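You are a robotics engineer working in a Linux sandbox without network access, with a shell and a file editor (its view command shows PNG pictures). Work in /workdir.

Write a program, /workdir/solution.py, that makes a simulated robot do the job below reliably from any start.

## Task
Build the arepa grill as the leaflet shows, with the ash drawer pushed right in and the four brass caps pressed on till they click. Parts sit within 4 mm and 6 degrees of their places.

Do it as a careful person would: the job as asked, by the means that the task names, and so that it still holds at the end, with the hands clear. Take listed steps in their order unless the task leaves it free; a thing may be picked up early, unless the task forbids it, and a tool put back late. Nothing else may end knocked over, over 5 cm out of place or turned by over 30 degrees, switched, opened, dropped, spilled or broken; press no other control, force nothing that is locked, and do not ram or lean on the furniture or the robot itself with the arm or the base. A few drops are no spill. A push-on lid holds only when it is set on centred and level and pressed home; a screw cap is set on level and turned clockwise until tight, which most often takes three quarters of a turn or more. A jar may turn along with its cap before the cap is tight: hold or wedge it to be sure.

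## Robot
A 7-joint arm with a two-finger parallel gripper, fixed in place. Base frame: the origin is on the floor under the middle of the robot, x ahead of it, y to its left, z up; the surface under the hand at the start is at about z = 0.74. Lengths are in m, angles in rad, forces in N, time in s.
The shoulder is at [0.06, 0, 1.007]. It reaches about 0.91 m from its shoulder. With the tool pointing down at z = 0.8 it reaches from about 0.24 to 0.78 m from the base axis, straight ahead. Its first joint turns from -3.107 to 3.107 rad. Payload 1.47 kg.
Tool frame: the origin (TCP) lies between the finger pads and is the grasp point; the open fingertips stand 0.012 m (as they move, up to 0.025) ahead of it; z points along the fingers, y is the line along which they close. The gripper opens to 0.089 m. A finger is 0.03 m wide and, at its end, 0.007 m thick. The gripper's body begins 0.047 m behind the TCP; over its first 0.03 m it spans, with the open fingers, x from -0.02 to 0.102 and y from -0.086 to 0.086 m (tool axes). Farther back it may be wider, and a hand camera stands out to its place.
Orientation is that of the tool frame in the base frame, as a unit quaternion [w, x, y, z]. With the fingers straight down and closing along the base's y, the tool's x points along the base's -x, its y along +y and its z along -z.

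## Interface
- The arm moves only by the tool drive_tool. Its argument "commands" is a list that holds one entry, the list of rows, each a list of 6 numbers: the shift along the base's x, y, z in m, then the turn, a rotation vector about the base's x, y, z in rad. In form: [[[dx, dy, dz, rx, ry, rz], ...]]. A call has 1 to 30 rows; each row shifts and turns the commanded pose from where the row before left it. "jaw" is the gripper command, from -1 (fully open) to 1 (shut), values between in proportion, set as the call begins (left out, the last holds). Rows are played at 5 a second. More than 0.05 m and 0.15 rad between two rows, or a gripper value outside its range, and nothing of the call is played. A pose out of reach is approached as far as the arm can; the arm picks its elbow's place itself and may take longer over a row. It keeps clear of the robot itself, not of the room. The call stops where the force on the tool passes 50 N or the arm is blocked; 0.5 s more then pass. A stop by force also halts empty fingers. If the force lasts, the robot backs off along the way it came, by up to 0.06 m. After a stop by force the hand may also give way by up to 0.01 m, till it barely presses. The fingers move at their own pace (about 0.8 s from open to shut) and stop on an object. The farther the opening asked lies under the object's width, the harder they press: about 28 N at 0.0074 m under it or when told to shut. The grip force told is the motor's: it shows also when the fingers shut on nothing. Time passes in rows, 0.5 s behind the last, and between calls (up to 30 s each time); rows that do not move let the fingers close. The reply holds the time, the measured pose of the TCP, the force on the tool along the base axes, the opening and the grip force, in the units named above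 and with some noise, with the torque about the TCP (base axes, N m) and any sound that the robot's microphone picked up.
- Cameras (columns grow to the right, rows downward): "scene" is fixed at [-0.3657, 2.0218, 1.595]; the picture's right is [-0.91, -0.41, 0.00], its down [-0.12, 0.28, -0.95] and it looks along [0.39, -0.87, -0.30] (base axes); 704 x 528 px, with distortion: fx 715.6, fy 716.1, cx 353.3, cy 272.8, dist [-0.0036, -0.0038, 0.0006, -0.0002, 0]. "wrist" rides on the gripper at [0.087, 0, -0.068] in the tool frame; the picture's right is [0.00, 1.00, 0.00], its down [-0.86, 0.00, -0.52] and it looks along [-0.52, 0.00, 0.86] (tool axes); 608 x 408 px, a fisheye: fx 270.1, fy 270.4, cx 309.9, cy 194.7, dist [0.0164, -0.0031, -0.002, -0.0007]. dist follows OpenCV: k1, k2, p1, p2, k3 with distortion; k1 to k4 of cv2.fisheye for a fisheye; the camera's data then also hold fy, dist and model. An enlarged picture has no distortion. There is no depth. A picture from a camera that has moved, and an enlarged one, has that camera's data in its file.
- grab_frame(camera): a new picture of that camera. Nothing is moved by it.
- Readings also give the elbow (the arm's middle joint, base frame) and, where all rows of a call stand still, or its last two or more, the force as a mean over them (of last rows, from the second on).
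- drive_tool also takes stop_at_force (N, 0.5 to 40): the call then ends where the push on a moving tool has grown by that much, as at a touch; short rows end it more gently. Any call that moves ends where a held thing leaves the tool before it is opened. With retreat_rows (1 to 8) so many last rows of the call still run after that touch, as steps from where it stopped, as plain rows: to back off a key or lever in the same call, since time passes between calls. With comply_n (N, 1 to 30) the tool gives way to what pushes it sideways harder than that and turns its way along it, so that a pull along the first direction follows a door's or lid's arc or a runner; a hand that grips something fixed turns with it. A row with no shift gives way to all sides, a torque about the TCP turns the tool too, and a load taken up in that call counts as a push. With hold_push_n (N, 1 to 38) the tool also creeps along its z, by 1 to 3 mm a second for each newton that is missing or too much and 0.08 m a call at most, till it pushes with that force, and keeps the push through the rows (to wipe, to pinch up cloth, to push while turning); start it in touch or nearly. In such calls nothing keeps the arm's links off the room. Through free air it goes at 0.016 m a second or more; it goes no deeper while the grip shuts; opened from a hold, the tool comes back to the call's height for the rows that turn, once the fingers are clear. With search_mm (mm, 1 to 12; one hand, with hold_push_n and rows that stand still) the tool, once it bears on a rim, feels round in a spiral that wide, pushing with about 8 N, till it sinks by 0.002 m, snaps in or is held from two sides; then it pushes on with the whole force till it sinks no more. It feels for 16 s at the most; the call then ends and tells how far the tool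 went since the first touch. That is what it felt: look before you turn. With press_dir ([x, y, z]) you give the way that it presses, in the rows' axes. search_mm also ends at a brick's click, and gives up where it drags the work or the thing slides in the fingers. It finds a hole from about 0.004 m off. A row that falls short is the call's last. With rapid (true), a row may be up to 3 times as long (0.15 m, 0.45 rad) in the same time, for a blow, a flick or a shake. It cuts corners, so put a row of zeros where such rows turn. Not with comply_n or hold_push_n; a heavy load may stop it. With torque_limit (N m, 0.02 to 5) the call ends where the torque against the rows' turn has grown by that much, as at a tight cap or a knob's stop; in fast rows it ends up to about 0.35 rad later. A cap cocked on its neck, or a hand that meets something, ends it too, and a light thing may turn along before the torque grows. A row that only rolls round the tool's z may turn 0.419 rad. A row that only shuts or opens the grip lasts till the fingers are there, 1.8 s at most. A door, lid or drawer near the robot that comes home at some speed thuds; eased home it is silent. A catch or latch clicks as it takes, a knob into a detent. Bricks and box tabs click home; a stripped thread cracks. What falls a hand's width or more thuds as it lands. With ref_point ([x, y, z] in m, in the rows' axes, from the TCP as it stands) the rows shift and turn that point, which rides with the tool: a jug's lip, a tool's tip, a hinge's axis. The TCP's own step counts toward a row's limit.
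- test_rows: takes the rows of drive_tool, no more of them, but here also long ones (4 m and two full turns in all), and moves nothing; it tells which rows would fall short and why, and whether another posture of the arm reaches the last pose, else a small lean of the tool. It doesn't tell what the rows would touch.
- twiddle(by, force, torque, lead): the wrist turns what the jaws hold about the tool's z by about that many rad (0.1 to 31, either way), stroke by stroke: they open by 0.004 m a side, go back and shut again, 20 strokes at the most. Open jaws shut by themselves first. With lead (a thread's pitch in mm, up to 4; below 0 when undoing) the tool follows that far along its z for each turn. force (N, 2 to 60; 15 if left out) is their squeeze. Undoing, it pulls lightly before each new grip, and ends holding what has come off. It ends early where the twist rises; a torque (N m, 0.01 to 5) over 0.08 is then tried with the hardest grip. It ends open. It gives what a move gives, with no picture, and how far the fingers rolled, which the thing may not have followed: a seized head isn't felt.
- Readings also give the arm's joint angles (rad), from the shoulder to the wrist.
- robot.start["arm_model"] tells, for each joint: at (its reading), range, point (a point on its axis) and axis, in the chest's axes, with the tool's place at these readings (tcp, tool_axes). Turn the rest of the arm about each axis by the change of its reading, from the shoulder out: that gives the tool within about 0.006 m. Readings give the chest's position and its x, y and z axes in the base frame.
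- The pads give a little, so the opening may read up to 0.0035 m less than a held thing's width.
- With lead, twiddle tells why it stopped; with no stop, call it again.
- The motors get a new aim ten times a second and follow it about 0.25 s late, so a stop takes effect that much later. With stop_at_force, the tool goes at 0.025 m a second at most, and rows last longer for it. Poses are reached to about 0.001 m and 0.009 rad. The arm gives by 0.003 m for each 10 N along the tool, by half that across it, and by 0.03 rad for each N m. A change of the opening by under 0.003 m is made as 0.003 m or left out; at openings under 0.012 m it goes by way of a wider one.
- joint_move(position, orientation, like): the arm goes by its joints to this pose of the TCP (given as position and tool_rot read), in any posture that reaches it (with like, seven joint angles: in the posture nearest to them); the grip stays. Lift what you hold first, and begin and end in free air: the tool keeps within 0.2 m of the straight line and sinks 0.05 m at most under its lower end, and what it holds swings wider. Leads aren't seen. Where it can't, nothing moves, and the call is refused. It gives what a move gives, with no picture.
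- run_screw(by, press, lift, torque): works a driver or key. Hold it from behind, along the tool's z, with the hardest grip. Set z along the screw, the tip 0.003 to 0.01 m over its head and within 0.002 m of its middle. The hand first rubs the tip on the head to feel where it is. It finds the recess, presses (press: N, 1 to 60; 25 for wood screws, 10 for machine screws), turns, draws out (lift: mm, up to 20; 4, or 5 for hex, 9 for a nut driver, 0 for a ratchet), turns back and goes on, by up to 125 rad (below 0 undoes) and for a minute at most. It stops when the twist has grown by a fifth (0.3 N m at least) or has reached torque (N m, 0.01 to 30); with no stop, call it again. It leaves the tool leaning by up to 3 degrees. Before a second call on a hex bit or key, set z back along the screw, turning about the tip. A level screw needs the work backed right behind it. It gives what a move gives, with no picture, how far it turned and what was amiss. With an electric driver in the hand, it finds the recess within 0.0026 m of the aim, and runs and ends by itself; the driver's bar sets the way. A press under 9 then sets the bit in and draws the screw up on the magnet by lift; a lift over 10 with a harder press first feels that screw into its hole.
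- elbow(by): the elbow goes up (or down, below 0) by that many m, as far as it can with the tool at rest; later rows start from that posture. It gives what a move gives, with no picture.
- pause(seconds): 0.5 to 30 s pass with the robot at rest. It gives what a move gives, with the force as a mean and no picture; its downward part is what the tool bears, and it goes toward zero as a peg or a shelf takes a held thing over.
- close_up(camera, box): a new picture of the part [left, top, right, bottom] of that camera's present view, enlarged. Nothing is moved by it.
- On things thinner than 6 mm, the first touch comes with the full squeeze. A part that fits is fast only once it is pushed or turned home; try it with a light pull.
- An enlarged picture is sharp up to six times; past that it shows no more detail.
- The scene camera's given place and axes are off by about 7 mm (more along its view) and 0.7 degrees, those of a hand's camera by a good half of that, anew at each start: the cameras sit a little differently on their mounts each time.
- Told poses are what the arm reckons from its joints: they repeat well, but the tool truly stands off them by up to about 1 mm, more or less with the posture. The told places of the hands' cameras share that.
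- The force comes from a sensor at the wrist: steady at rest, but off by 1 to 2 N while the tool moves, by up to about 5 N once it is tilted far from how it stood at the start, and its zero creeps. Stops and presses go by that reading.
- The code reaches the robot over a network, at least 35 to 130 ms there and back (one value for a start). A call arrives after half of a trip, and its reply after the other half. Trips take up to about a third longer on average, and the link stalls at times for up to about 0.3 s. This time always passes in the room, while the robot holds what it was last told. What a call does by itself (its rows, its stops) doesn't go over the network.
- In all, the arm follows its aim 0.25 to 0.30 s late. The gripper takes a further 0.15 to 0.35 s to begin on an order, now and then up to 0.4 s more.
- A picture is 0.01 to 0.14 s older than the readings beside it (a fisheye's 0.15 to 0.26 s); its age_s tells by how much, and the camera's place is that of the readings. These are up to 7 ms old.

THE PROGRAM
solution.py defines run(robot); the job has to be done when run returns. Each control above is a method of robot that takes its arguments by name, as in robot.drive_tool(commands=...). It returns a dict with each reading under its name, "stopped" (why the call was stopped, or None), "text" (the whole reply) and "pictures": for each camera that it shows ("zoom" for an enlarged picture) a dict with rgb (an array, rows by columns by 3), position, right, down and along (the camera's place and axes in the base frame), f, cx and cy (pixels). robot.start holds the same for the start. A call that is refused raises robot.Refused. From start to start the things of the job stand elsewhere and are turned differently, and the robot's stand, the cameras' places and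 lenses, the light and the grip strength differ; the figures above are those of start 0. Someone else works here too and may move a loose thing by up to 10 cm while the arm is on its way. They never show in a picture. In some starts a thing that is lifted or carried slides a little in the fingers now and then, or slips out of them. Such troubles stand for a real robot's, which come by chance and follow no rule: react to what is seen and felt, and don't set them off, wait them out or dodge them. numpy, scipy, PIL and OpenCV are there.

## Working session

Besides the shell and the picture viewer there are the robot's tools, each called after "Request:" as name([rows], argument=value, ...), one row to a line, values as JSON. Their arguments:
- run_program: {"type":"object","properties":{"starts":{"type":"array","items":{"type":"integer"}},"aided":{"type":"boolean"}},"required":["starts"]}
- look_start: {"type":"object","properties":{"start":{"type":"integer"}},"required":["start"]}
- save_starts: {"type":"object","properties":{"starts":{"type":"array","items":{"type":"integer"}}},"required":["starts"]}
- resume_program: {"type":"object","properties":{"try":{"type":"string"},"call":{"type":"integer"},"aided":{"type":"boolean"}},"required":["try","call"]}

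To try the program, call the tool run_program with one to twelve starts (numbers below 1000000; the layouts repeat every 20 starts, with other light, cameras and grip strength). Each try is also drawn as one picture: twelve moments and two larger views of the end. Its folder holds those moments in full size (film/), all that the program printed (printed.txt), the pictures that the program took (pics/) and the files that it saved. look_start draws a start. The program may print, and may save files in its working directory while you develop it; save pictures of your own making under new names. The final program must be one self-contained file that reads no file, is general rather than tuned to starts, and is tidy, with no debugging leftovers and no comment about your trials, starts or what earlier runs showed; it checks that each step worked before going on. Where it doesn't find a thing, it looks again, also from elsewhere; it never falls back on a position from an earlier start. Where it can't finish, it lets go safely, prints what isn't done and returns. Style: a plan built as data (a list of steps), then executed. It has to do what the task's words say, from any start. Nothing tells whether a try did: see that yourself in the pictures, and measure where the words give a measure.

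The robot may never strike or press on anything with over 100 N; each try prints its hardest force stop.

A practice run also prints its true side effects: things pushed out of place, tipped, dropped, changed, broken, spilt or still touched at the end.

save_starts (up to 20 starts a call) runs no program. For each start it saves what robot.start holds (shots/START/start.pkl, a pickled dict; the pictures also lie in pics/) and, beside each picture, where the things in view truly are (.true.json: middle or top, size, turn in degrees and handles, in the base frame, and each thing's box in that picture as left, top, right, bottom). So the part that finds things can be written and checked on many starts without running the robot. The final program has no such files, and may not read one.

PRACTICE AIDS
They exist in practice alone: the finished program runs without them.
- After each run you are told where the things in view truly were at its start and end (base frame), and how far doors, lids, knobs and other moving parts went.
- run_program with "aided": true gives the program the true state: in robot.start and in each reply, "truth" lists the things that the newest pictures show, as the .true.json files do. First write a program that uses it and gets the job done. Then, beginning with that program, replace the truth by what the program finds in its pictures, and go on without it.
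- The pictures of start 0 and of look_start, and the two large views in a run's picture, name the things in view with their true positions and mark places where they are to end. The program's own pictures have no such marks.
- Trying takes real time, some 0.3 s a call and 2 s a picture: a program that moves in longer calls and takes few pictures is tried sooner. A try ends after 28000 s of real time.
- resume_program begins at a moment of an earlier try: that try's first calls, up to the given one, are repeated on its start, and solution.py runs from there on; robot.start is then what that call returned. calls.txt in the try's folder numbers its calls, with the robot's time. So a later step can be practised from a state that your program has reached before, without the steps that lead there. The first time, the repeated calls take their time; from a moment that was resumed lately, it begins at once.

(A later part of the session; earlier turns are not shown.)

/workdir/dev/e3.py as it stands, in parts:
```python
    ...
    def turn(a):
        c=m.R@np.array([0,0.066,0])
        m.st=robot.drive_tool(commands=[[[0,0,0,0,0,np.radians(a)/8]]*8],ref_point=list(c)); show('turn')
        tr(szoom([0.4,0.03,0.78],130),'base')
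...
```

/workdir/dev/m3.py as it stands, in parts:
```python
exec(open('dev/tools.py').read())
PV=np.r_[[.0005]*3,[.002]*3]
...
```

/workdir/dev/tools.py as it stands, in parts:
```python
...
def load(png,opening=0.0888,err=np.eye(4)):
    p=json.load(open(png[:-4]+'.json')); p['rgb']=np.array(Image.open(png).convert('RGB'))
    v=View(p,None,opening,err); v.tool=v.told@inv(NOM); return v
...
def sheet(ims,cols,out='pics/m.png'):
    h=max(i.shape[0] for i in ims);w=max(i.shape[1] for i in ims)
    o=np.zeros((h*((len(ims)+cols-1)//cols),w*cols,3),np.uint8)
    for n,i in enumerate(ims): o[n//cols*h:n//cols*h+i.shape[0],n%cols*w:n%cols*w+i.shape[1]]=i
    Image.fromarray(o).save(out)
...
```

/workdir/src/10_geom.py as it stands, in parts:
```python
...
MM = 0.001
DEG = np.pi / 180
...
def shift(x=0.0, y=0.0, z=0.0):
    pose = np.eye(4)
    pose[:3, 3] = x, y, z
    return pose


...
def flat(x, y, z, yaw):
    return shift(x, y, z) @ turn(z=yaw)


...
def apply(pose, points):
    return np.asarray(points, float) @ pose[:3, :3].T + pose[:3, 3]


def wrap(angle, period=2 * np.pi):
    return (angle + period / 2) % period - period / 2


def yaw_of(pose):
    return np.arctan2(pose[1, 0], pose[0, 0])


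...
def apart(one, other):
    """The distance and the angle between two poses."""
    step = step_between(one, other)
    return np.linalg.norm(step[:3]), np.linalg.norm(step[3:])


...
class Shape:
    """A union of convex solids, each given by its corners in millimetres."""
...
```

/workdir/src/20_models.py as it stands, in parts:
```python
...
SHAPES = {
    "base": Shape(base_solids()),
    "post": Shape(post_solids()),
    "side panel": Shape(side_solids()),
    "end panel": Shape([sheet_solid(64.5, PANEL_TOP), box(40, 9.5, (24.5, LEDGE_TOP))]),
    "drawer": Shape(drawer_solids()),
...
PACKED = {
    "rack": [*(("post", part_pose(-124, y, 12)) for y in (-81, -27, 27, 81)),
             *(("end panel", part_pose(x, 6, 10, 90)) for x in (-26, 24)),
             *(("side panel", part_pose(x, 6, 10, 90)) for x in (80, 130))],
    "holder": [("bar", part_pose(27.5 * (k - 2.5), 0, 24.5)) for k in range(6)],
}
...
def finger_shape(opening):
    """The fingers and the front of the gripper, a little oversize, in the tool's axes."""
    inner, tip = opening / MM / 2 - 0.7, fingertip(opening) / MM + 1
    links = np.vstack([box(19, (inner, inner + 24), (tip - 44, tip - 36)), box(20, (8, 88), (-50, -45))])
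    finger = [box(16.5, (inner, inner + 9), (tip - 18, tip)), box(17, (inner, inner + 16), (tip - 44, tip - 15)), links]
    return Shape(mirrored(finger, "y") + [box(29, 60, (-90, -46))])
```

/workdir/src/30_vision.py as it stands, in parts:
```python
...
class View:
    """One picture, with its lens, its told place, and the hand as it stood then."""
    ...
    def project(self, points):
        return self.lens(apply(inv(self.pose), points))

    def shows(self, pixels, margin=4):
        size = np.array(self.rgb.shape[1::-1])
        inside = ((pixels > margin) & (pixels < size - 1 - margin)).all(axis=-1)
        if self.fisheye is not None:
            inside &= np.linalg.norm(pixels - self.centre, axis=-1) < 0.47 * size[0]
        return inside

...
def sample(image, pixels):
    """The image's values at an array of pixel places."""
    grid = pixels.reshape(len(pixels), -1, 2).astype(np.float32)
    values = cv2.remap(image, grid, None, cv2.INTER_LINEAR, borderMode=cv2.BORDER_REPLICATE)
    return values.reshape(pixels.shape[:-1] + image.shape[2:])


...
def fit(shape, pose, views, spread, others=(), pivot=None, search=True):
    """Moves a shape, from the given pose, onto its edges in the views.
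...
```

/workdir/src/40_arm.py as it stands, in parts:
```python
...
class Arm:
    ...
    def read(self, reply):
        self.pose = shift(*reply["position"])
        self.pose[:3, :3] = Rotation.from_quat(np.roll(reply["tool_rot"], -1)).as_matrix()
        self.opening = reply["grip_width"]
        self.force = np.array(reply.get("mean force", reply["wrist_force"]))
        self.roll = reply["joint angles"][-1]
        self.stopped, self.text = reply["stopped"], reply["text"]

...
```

```bash
cd /workdir
cat > src/35_bench.py <<'E'

# ------------------------------------------------------------------------- the bench from above

CELL = 2.5 * MM
GRID_X, GRID_Y = np.arange(0.15, 1.1, CELL), np.arange(-0.85, 0.85, CELL)
GRID = np.stack(np.meshgrid(GRID_X, GRID_Y, indexing="ij"), axis=-1)


def cell_of(points):
    cells = np.rint((np.asarray(points)[..., :2] - GRID[0, 0]) / CELL).astype(int)
    return np.clip(cells, 0, np.array(GRID.shape[:2]) - 1)


def values_at(grid, points):
    return grid[tuple(np.moveaxis(cell_of(points), -1, 0))]


def disc(radius):
    cells = int(round(radius / CELL))
    return (np.hypot(*np.mgrid[-cells:cells + 1, -cells:cells + 1]) <= cells + 0.3).astype(np.uint8)


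def grown(mask, radius):
    return cv2.dilate(mask.astype(np.uint8), disc(radius)) > 0


def shrunk(mask, radius):
    return ~grown(~mask, radius)


def filled(size, cells):
    """A mask of the convex hull of some cells."""
    hull = cv2.convexHull(np.ascontiguousarray(cells[:, ::-1], np.int32))
    return cv2.fillConvexPoly(np.zeros(size, np.uint8), hull, 1) > 0


def footprint(shape, pose):
    return np.any([filled(GRID.shape[:2], cell_of(apply(pose, solid))) for solid in shape.solids], axis=0)


def hidden_by(view, things):
    """The pixels of a view that the (shape, pose) things cover."""
    mask = np.zeros(view.rgb.shape[:2], bool)
    for shape, pose in things:
        for solid in shape.solids:
            points = np.vstack([solid] + [(solid + corner) / 2 for corner in solid[:16]])
            pixels = np.clip(view.project(apply(pose, points)), -2000, 2000)
            mask |= filled(mask.shape, np.rint(pixels[:, ::-1]))
    return mask


def top_views(views, height, held=()):
    """Each view's colours on a level plane, and how near it was (zero where it didn't see)."""
    points = np.dstack([GRID, np.full(GRID.shape[:2], height)])
    for view in views:
        pixels = view.project(points)
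        hidden = hidden_by(view, [(finger_shape(round(view.opening, 3)), view.tool)]
                           + [(shape, view.tool @ pose) for shape, pose in held])
        seen = view.shows(pixels) & (sample(ndimage.maximum_filter(hidden, 9).astype(np.float32), pixels) == 0)
        colours = sample(cv2.GaussianBlur(view.rgb.astype(np.float32), (0, 0), 0.8), pixels)
        yield colours, seen / np.linalg.norm(points - view.pose[:3, 3], axis=2)


def tint(colours, one, other):
    return np.log((colours[..., one] + 6) / (colours[..., other] + 6))


class Bench:
    """What some views show of the bench: its bare top, and the things that lie on it."""

    PLANE = 15 * MM

    def __init__(self, views, height, held=()):
        self.views, self.height = views, height
        colours, nearness = map(np.array, zip(*top_views(views, height + self.PLANE, held)))
        self.colours = np.take_along_axis(colours, nearness.argmax(axis=0)[None, ..., None], axis=0)[0]
        self.seen = nearness.max(axis=0) > 0
        near = nearness.max(axis=0) > np.percentile(nearness.max(axis=0)[self.seen], 50)
        paint = np.percentile(tint(self.colours, 0, 1)[near], 20)
        self.covered = self.seen & (tint(self.colours, 0, 1) > 0.42 * paint)
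        bare = np.any([(nearness > 0) & (tint(colours, 0, 1) < 0.5 * paint)
                       for colours, nearness in top_views(views, height, held)], axis=0)
        self.bare = shrunk(grown(bare, 5 * MM), 5 * MM)
        wide = np.argwhere(shrunk(self.bare, 20 * MM))
        self.top = grown(filled(bare.shape, wide), 20 * MM) if len(wide) else self.bare

    def candidates(self, name, taken, count):
        """The likeliest poses of a large part that lies flat, going by its outline alone."""
        covered = (self.covered & ~taken).astype(np.float32)[::2, ::2]
        bare = (self.seen & ~self.covered).astype(np.float32)[::2, ::2]
        yaws, scores = np.arange(0, 360 if name == "drawer" else 180, 5) * DEG, []
        for yaw in yaws:
            inside = np.any([filled((91, 91), np.rint(apply(turn(z=yaw), solid)[:, :2] / (2 * CELL)) + 45)
                             for solid in SHAPES[name].solids], axis=0)
            whole = ndimage.binary_closing(inside, iterations=2)
            rim = ndimage.binary_dilation(whole, iterations=4) & ~ndimage.binary_dilation(whole)
            border = whole & ~ndimage.binary_erosion(whole, iterations=4)
            inner = inside / inside.sum() + border / border.sum()
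            scores.append(cv2.filter2D(covered, -1, inner / 2) + cv2.filter2D(bare, -1, rim / rim.sum()))
        scores = np.array(scores)
        peaks = np.argwhere((scores == ndimage.maximum_filter(scores, (7, 9, 9), mode="wrap")) & (scores > 1.15))
        peaks = peaks[np.argsort(-scores[tuple(peaks.T)])[:count]]
        return [(flat(*GRID[2 * i, 2 * j], self.height, yaws[k]), scores[k, i, j] / 2) for k, i, j in peaks]

    def find(self, name, others=()):
        """The pose of a large part, or None; the others are (shape, pose) pairs known already."""
        taken = np.any([np.zeros_like(self.seen)] + [footprint(*other) for other in others], axis=0)
        best, best_merit = None, 0.3
        for start, outline in self.candidates(name, taken, 4):
            views = sorted(self.views, key=lambda view: apart(view.pose, start)[0])[:2]
            for half_turn in (0, np.pi) if name in ("base", "rack") else (0,):
                found = fit(packed_shape(name), start @ turn(z=half_turn), views, [7 * MM, 7 * MM, 0, 0, 0, 3 * DEG])
                if found.support * outline > best_merit:
                    best, best_merit = found.pose, found.support * outline
        return best

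    def caps(self):
        """The poses of the brass caps that lie about, the surest first."""
        brass = (tint(self.colours, 1, 2) > 0.45) & (np.abs(tint(self.colours, 0, 1) - 0.1) < 0.4) & self.seen
        inside = disc(12 * MM)
        ring = disc(27 * MM) - np.pad(disc(20 * MM), 3)
        score = (cv2.filter2D(brass.astype(np.float32), -1, inside / inside.sum())
                 - 1.5 * cv2.filter2D(brass.astype(np.float32), -1, ring / ring.sum()))
        score = ndimage.gaussian_filter(score, 1) * self.top
        peaks = np.argwhere((score == ndimage.maximum_filter(score, 11)) & (score > 0.35))
        return [shift(*GRID[i, j], self.height) for i, j in peaks[np.argsort(-score[tuple(peaks.T)])]]

E
cat >> src/20_models.py <<'E'

@lru_cache(maxsize=None)
def packed_shape(name):
    """A thing's shape, with the parts that it holds when the kit is unpacked."""
    held = [apply(pose, solid) for part, pose in PACKED.get(name, ()) for solid in SHAPES[part].solids]
    return Shape([solid / MM for solid in SHAPES[name].solids + held])

E
cat > dev/t1.py <<'E'
exec(open('dev/tools.py').read())
import time
ims=[]
for s in (0,2,5,7,8,13):
    d=pickle.load(open(f'data/survey{s}.pkl','rb')); vs=[View(p,T,o,np.eye(4)) for p,T,o in d['survey']]
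    t=time.time(); b=Bench(vs,.74); t1=time.time()-t
    im=(255*(b.colours/255)**.7).astype(np.uint8).copy(); known=[]; line=''
    for n in ('rack','base','holder','grate','drawer'):
        P=b.find(n,known)
        if P is None: line+=f' {n} NONE'; continue
        known.append((SHAPES[n],P))
        cs,_=cv2.findContours(footprint(SHAPES[n],P).astype(np.uint8),cv2.RETR_EXTERNAL,cv2.CHAIN_APPROX_NONE); cv2.drawContours(im,cs,-1,(255,0,255),1)
        tr=[x for x in d['truth'] if n in x['name']]
        line+=f" {n} "+(f"{(P[:2,3]-tr[0]['centre'][:2])*1000//1} {wrap(yaw_of(P)-tr[0]['yaw']*DEG)/DEG:.0f}" if tr else f'{P[:2,3].round(3)} {yaw_of(P)/DEG:.0f}')
    caps=b.caps()
    for c in caps: cv2.circle(im,tuple(cell_of(c[:3,3])[::-1].tolist()),9,(255,0,0),1)
    cs,_=cv2.findContours(b.bare.astype(np.uint8),cv2.RETR_LIST,cv2.CHAIN_APPROX_NONE); cv2.drawContours(im,cs,-1,(255,255,0),1)
    print(s,line,len(caps),'%.1f %.1f'%(t1,time.time()-t)); ims.append(im[20:340,30:650][::-1,::-1])
sheet(ims,3)
E
python3 dev/t1.py
```

```text
0  rack [0.559 0.308] 0 base [ 0. -2.] -0 holder [ 0.469 -0.373] -180 grate [-2.  1.] 0 drawer [-2.  0.] 0 10 0.7 7.9
2  rack [0.508 0.212] 0 base [-1. -1.] 0 holder [ 0.419 -0.466] -0 grate NONE drawer [-4.  2.] -1 12 0.6 7.4
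5  rack [0.513 0.21 ] -0 base [4. 1.] -1 holder [ 0.418 -0.465] -0 grate NONE drawer [ 7. -3.] -0 22 0.6 6.3
7  rack [0.56  0.158] -0 base [ 0. -2.] -0 holder [ 0.465 -0.518] -0 grate [-1. -1.] -0 drawer [-3.  1.] -0 17 0.5 5.3
8  rack [0.509 0.156] -0 base [-1. -5.] -0 holder [ 0.421 -0.526] -0 grate NONE drawer [ 2. -6.] -0 20 0.5 5.9
13  rack [0.658 0.264] 0 base [-2.  4.] 0 holder [ 0.564 -0.414] 1 grate NONE drawer [0. 5.] -0 19 0.5 5.3
```

View /workdir/pics/m.png

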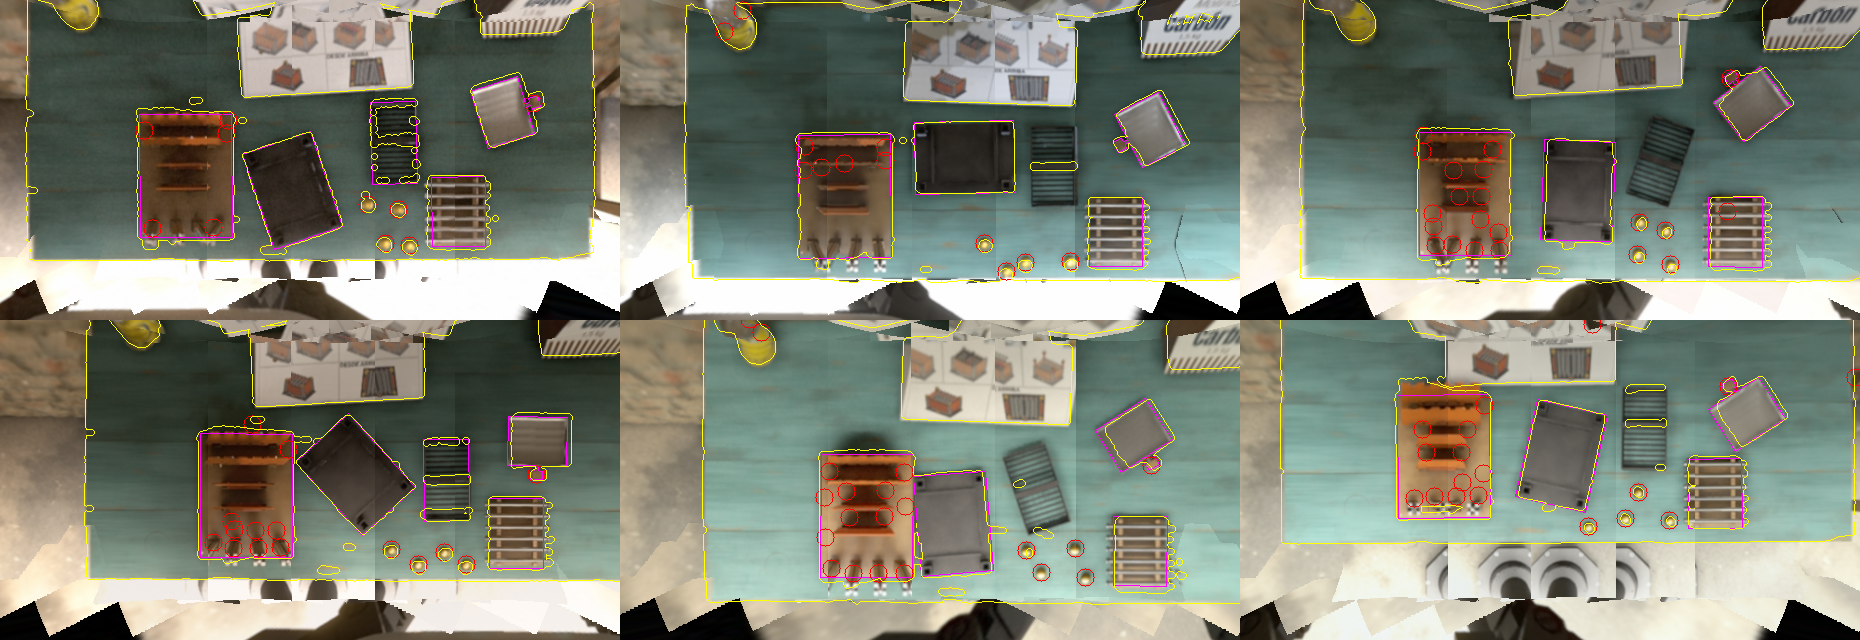

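```bash
cd /workdir && ls -la . src dev data
```

```text
.:
total 76
drwxr-xr-x  9 agent agent  4096 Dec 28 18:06 .
drwxr-xr-x 22 root  root   4096 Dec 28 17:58 ..
drwxr-xr-x  2 agent agent  4096 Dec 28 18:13 data
drwxr-xr-x  2 agent agent  4096 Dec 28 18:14 dev
-rw-r--r--  1 agent agent   572 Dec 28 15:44 mont.py
drwxr-xr-x  2 agent agent  4096 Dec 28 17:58 pics
drwxr-xr-x 17 agent agent  4096 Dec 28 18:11 runs
drwxr-xr-x 22 agent agent  4096 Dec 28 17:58 shots
-rw-r--r--  1 agent agent   687 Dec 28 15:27 show.py
-rw-r--r--  1 agent agent 26958 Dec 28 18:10 solution.py
drwxr-xr-x  2 agent agent  4096 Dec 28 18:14 src
drwxr-xr-x  3 agent agent  4096 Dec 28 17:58 start0

data:
total 83620
drwxr-xr-x 2 agent agent     4096 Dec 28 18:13 .
drwxr-xr-x 9 agent agent     4096 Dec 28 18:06 ..
-rw-r--r-- 1 agent agent 36611165 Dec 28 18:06 m6.pkl
-rw-r--r-- 1 agent agent  8164819 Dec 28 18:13 survey0.pkl
-rw-r--r-- 1 agent agent  8164819 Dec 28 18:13 survey13.pkl
-rw-r--r-- 1 agent agent  8164819 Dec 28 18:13 survey2.pkl
-rw-r--r-- 1 agent agent  8164819 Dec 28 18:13 survey5.pkl
-rw-r--r-- 1 agent agent  8164819 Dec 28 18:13 survey7.pkl
-rw-r--r-- 1 agent agent  8164819 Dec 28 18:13 survey8.pkl

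dev:
total 72
drwxr-xr-x 2 agent agent 4096 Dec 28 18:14 .
drwxr-xr-x 9 agent agent 4096 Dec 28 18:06 ..
-rw-r--r-- 1 agent agent 1301 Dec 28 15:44 e1.py
-rw-r--r-- 1 agent agent 2137 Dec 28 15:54 e2.py
-rw-r--r-- 1 agent agent 2567 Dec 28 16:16 e3.py
-rw-r--r-- 1 agent agent  397 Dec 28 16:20 e4.py
-rw-r--r-- 1 agent agent 2731 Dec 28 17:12 e5.py
-rw-r--r-- 1 agent agent 3380 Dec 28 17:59 e6.py
-rw-r--r-- 1 agent agent 1339 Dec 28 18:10 e7.py
-rw-r--r-- 1 agent agent  256 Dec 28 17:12 err6.npy
-rw-r--r-- 1 agent agent 1484 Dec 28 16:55 m1.py
-rw-r--r-- 1 agent agent 1981 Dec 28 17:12 m2.py
-rw-r--r-- 1 agent agent 3566 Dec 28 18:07 m3.py
-rw-r--r-- 1 agent agent 2108 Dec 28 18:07 m4.py
-rw-r--r-- 1 agent agent 1832 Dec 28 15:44 mini.py
-rw-r--r-- 1 agent agent 1199 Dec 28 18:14 t1.py
-rw-r--r-- 1 agent agent 4318 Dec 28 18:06 tools.py

src:
total 52
drwxr-xr-x 2 agent agent 4096 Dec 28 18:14 .
drwxr-xr-x 9 agent agent 4096 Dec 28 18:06 ..
-rw-r--r-- 1 agent agent 5818 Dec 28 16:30 10_geom.py
-rw-r--r-- 1 agent agent 4857 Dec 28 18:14 20_models.py
-rw-r--r-- 1 agent agent 9159 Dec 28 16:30 30_vision.py
-rw-r--r-- 1 agent agent 6320 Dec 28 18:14 35_bench.py
-rw-r--r-- 1 agent agent 6093 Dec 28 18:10 40_arm.py
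```

```bash
cd /workdir && cat src/10_geom.py src/20_models.py
```

```text
"""Builds the arepa grill.

The hand camera surveys the bench, and solid models of the kit's parts are fitted to the edges in
its pictures. The steps of the leaflet are listed in PLAN; each is carried out, checked by sight or
by feel, and tried again where the check fails. Poses are 4 x 4 matrices, lengths are in metres,
except in the parts' models, which are written in millimetres.
"""
import heapq
import itertools
from collections import namedtuple
from functools import lru_cache

import cv2
import numpy as np
from scipy import ndimage
from scipy.spatial import ConvexHull
from scipy.spatial.transform import Rotation

MM = 0.001
DEG = np.pi / 180


# ---------------------------------------------------------------------------------------- poses

def shift(x=0.0, y=0.0, z=0.0):
    pose = np.eye(4)
    pose[:3, 3] = x, y, z
    return pose


def turn(x=0.0, y=0.0, z=0.0):
    pose = np.eye(4)
    pose[:3, :3] = cv2.Rodrigues(np.array([x, y, z], float))[0]
    return pose


def twist(six):
    return shift(*six[:3]) @ turn(*six[3:6])


def flat(x, y, z, yaw):
    return shift(x, y, z) @ turn(z=yaw)


def inv(pose):
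    return np.linalg.inv(pose)


def apply(pose, points):
    return np.asarray(points, float) @ pose[:3, :3].T + pose[:3, 3]


def wrap(angle, period=2 * np.pi):
    return (angle + period / 2) % period - period / 2


def yaw_of(pose):
    return np.arctan2(pose[1, 0], pose[0, 0])


def tilt_of(pose):
    return np.arccos(np.clip(pose[2, 2], -1, 1))


def unit(vectors):
    return vectors / np.maximum(np.linalg.norm(vectors, axis=-1, keepdims=True), 1e-12)


def step_between(start, end):
    """The shift and the turn, along the base's axes, that lead from one pose to another."""
    spin = Rotation.from_matrix(end[:3, :3] @ start[:3, :3].T).as_rotvec()
    return np.r_[end[:3, 3] - start[:3, 3], spin]


def stepped(pose, step):
    moved = turn(*step[3:]) @ pose
    moved[:3, 3] = pose[:3, 3] + step[:3]
    return moved


def apart(one, other):
    """The distance and the angle between two poses."""
    step = step_between(one, other)
    return np.linalg.norm(step[:3]), np.linalg.norm(step[3:])


# --------------------------------------------------------------------------------------- solids

def box(x, y, z):
    """The corners of a box; each side is a (from, to) pair or a half width."""
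    spans = [(-side, side) if np.isscalar(side) else side for side in (x, y, z)]
    return np.array(list(itertools.product(*spans)), float)


def lathe(*rings, sides=24):
    """The corners of a solid that is round about z; each ring is (radius, height)."""
    angles = np.arange(sides) * 2 * np.pi / sides
    return np.array([(r * np.cos(a), r * np.sin(a), z) for r, z in rings for a in angles])


def mirrored(solids, axes):
    for axis in axes:
        solids = solids + [s * np.where(np.arange(3) == "xyz".index(axis), -1, 1) for s in solids]
    return solids


class Shape:
    """A union of convex solids, each given by its corners in millimetres."""

    def __init__(self, solids):
        self.solids = [solid * MM for solid in solids]
        self.corners = np.vstack(self.solids)
        planes, edges, sides, self.first_plane = [], [], [], []
        first_corner = 0
        for solid in self.solids:
            hull = ConvexHull(solid)
            same = np.abs(hull.equations[:, None] - hull.equations[None]).max(axis=2) < 1e-6
            kept, face = np.unique(same.argmax(axis=1), return_inverse=True)
            for i, k in itertools.product(range(len(face)), range(3)):
                j = hull.neighbors[i, k]
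                if i < j and face[i] != face[j]:
                    edges.append(first_corner + np.delete(hull.simplices[i], k))
                    sides.append((len(planes) + face[i], len(planes) + face[j]))
            self.first_plane.append(len(planes))
            planes.extend(hull.equations[kept])
            first_corner += len(solid)
        self.planes, self.edges, self.sides = np.array(planes), np.array(edges), np.array(sides)
        self.middle = (self.corners.min(axis=0) + self.corners.max(axis=0)) / 2
        self.radius = np.linalg.norm(self.corners - self.middle, axis=1).max()

    def cast(self, eye, rays):
        """How far each unit ray from the eye runs to the shape, and the normal that it meets."""
        depth, normal = np.full(len(rays), np.inf), np.zeros((len(rays), 3))
        near = np.flatnonzero(np.linalg.norm(np.cross(rays, self.middle - eye), axis=1) < self.radius)
        if len(near):
            slope = rays[near] @ self.planes[:, :3].T
            slope[np.abs(slope) < 1e-12] = 1e-12
            run = -(self.planes[:, :3] @ eye + self.planes[:, 3]) / slope
            inward = np.where(slope < 0, run, -np.inf)
            enter = np.maximum.reduceat(inward, self.first_plane, axis=1)
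            leave = np.minimum.reduceat(np.where(slope > 0, run, np.inf), self.first_plane, axis=1)
            depth[near] = np.where((enter < leave) & (enter > 0), enter, np.inf).min(axis=1)
            normal[near] = self.planes[(inward == depth[near, None]).argmax(axis=1), :3]
        return depth, normal

    def edge_samples(self, eye, spacing):
        """Places along the outlines and creases that face the eye: edge numbers and fractions."""
        facing = (self.planes[:, :3] @ eye + self.planes[:, 3] > 0)[self.sides]
        crease = np.einsum("ij,ij->i", *self.planes[self.sides.T, :3]) < 0.9
        chosen = np.flatnonzero((facing[:, 0] != facing[:, 1]) | (facing.all(axis=1) & crease))
        ends = self.corners[self.edges[chosen]]
        counts = np.round(np.linalg.norm(ends[:, 1] - ends[:, 0], axis=1) / spacing + 0.25).astype(int)
        fractions = [(np.arange(n) + 0.5) / max(n, 1) for n in counts]
        return np.repeat(chosen, counts), np.concatenate(fractions)


# ------------------------------------------------------------------- the kit, in millimetres

SOCKET_X, SOCKET_Y, SOCKET_TOP, PLATE_TOP, STOP_Y = 105, 70, 34, 12, 65.5
TENON, POST_TOP, PEG_TOP = 20, 115, 123
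PANEL_TOP, NOTCH_FLOOR, LEDGE_TOP = 94, 84, 28
NOTCHES = [30 * k - 75 for k in range(6)]
KNOB_Y, DRAWER_FRONT, DRAWER_BACK, DRAWER_RIM = -68, -44, 79, 16
GRATE_TOP = 44


def base_solids():
    wall = np.vstack([box(11, (7, 11), (PLATE_TOP, 32.5)), box(11, (8.4, 11), (32.5, SOCKET_TOP))])
    socket = [apply(flat(SOCKET_X, SOCKET_Y, 0, k * 90 * DEG), wall) for k in range(4)]
    rail = np.vstack([box((75.8, 83), (-70, 62), (PLATE_TOP, 20)), box((82, 83), (-87, -70), (PLATE_TOP, 20))])
    stop = box(60, (STOP_Y - 2.5, STOP_Y + 2.5), (PLATE_TOP, 22))
    return [box(124.8, 89.7, (8, PLATE_TOP)), stop, *mirrored([rail], "x"), *mirrored(socket, "xy")]


def post_solids():
    rib = np.vstack([box((2, 11), (2, 11), (TENON, 110)), box((4.2, 11), (4.2, 11), (110, POST_TOP))])
    peg = lathe((4, POST_TOP), (4, PEG_TOP - 1), (3, PEG_TOP), sides=16)
    return [*mirrored([rib], "xy"), box(4, 4, (TENON, POST_TOP)), box(6.7, 6.7, (0, TENON)), peg]


def sheet_solid(half_length, top):
    return np.vstack([box(half_length - 3, 1.5, (0, 3)), box(half_length, 1.5, (3, top))])


def side_solids():
    feet = np.r_[-99.5, np.add.outer(NOTCHES, [-5.5, 5.5]).ravel(), 99.5].reshape(-1, 2)
    tops = np.r_[-99.5, np.add.outer(NOTCHES, [-7.2, 7.2]).ravel(), 99.5].reshape(-1, 2)
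    teeth = [np.vstack([box(tuple(foot), 1.5, (NOTCH_FLOOR, 91.5)), box(tuple(top), 1.5, (91.5, PANEL_TOP))])
             for foot, top in zip(feet, tops)]
    return [sheet_solid(99.5, NOTCH_FLOOR), *teeth]


def drawer_solids():
    rim = (0, DRAWER_RIM)
    walls = [box(74.8, (DRAWER_FRONT, DRAWER_FRONT + 2.6), rim), box(74.8, (DRAWER_BACK - 2.6, DRAWER_BACK), rim),
             *mirrored([box((72.2, 74.8), (DRAWER_FRONT, DRAWER_BACK), rim)], "x")]
    knob = np.vstack([box(14.7, (-78.5, -56.5), (3, 15)), box(12.5, (-76.3, -58.7), (1, 17.5))])
    return [*walls, box(74.8, (DRAWER_FRONT, DRAWER_BACK), (0, 2.5)), knob, box(4, (-57, DRAWER_FRONT), (6, 12.5))]


def grate_solids():
    frame = [*mirrored([box((98.6, 101.5), 56, (0, 20.5))], "x"), *mirrored([box(101.5, (53, 56), (0, 20.5))], "y")]
    handle = [box(5.7, 52.6, (37.5, 43)), *mirrored([box(5.7, (50, 52.6), (0, 40))], "y")]
    return [*frame, *handle, *(box((14 * k - 3.1, 14 * k + 3.1), 56, (0, 2.5)) for k in range(-6, 7))]


def bar_solids():
    solids = [lathe((4.9, -80), (4.9, 80), sides=20), *mirrored([lathe((7.5, 75), (7.5, 78), sides=16)], "z")]
    return [solid[:, [0, 2, 1]] for solid in solids]


def cap_solids():
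    dome = [(19.33 * np.sin(a), 19.33 * np.cos(a) - 1.33) for a in np.linspace(46.4, 6, 4) * DEG]
    return [lathe((14, 0), *dome, sides=20)]


SHAPES = {
    "base": Shape(base_solids()),
    "post": Shape(post_solids()),
    "side panel": Shape(side_solids()),
    "end panel": Shape([sheet_solid(64.5, PANEL_TOP), box(40, 9.5, (24.5, LEDGE_TOP))]),
    "drawer": Shape(drawer_solids()),
    "grate": Shape(grate_solids()),
    "bar": Shape(bar_solids()),
    "cap": Shape(cap_solids()),
    "rack": Shape([box(154, 115, (0, 10))]),
    "holder": Shape([box(87, 67, (0, 10)), *mirrored([box(83, (38.5, 48.5), (10, 20))], "y")]),
}


def part_pose(x, y, z, yaw=0):
    return flat(x * MM, y * MM, z * MM, yaw * DEG)


# Where the parts stand in the rack and lie in the bar holder when the kit is unpacked.
PACKED = {
    "rack": [*(("post", part_pose(-124, y, 12)) for y in (-81, -27, 27, 81)),
             *(("end panel", part_pose(x, 6, 10, 90)) for x in (-26, 24)),
             *(("side panel", part_pose(x, 6, 10, 90)) for x in (80, 130))],
    "holder": [("bar", part_pose(27.5 * (k - 2.5), 0, 24.5)) for k in range(6)],
}

FINGER_REACH = ([0, 8, 31, 45, 67, 89], [24.5, 25, 25, 23.5, 19.5, 12])


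def fingertip(opening):
    """How far the fingertips stand ahead of the TCP."""
    return np.interp(opening / MM, *FINGER_REACH) * MM


@lru_cache(maxsize=None)
def finger_shape(opening):
    """The fingers and the front of the gripper, a little oversize, in the tool's axes."""
    inner, tip = opening / MM / 2 - 0.7, fingertip(opening) / MM + 1
    links = np.vstack([box(19, (inner, inner + 24), (tip - 44, tip - 36)), box(20, (8, 88), (-50, -45))])
    finger = [box(16.5, (inner, inner + 9), (tip - 18, tip)), box(17, (inner, inner + 16), (tip - 44, tip - 15)), links]
    return Shape(mirrored(finger, "y") + [box(29, 60, (-90, -46))])


@lru_cache(maxsize=None)
def packed_shape(name):
    """A thing's shape, with the parts that it holds when the kit is unpacked."""
    held = [apply(pose, solid) for part, pose in PACKED.get(name, ()) for solid in SHAPES[part].solids]
    return Shape([solid / MM for solid in SHAPES[name].solids + held])
```

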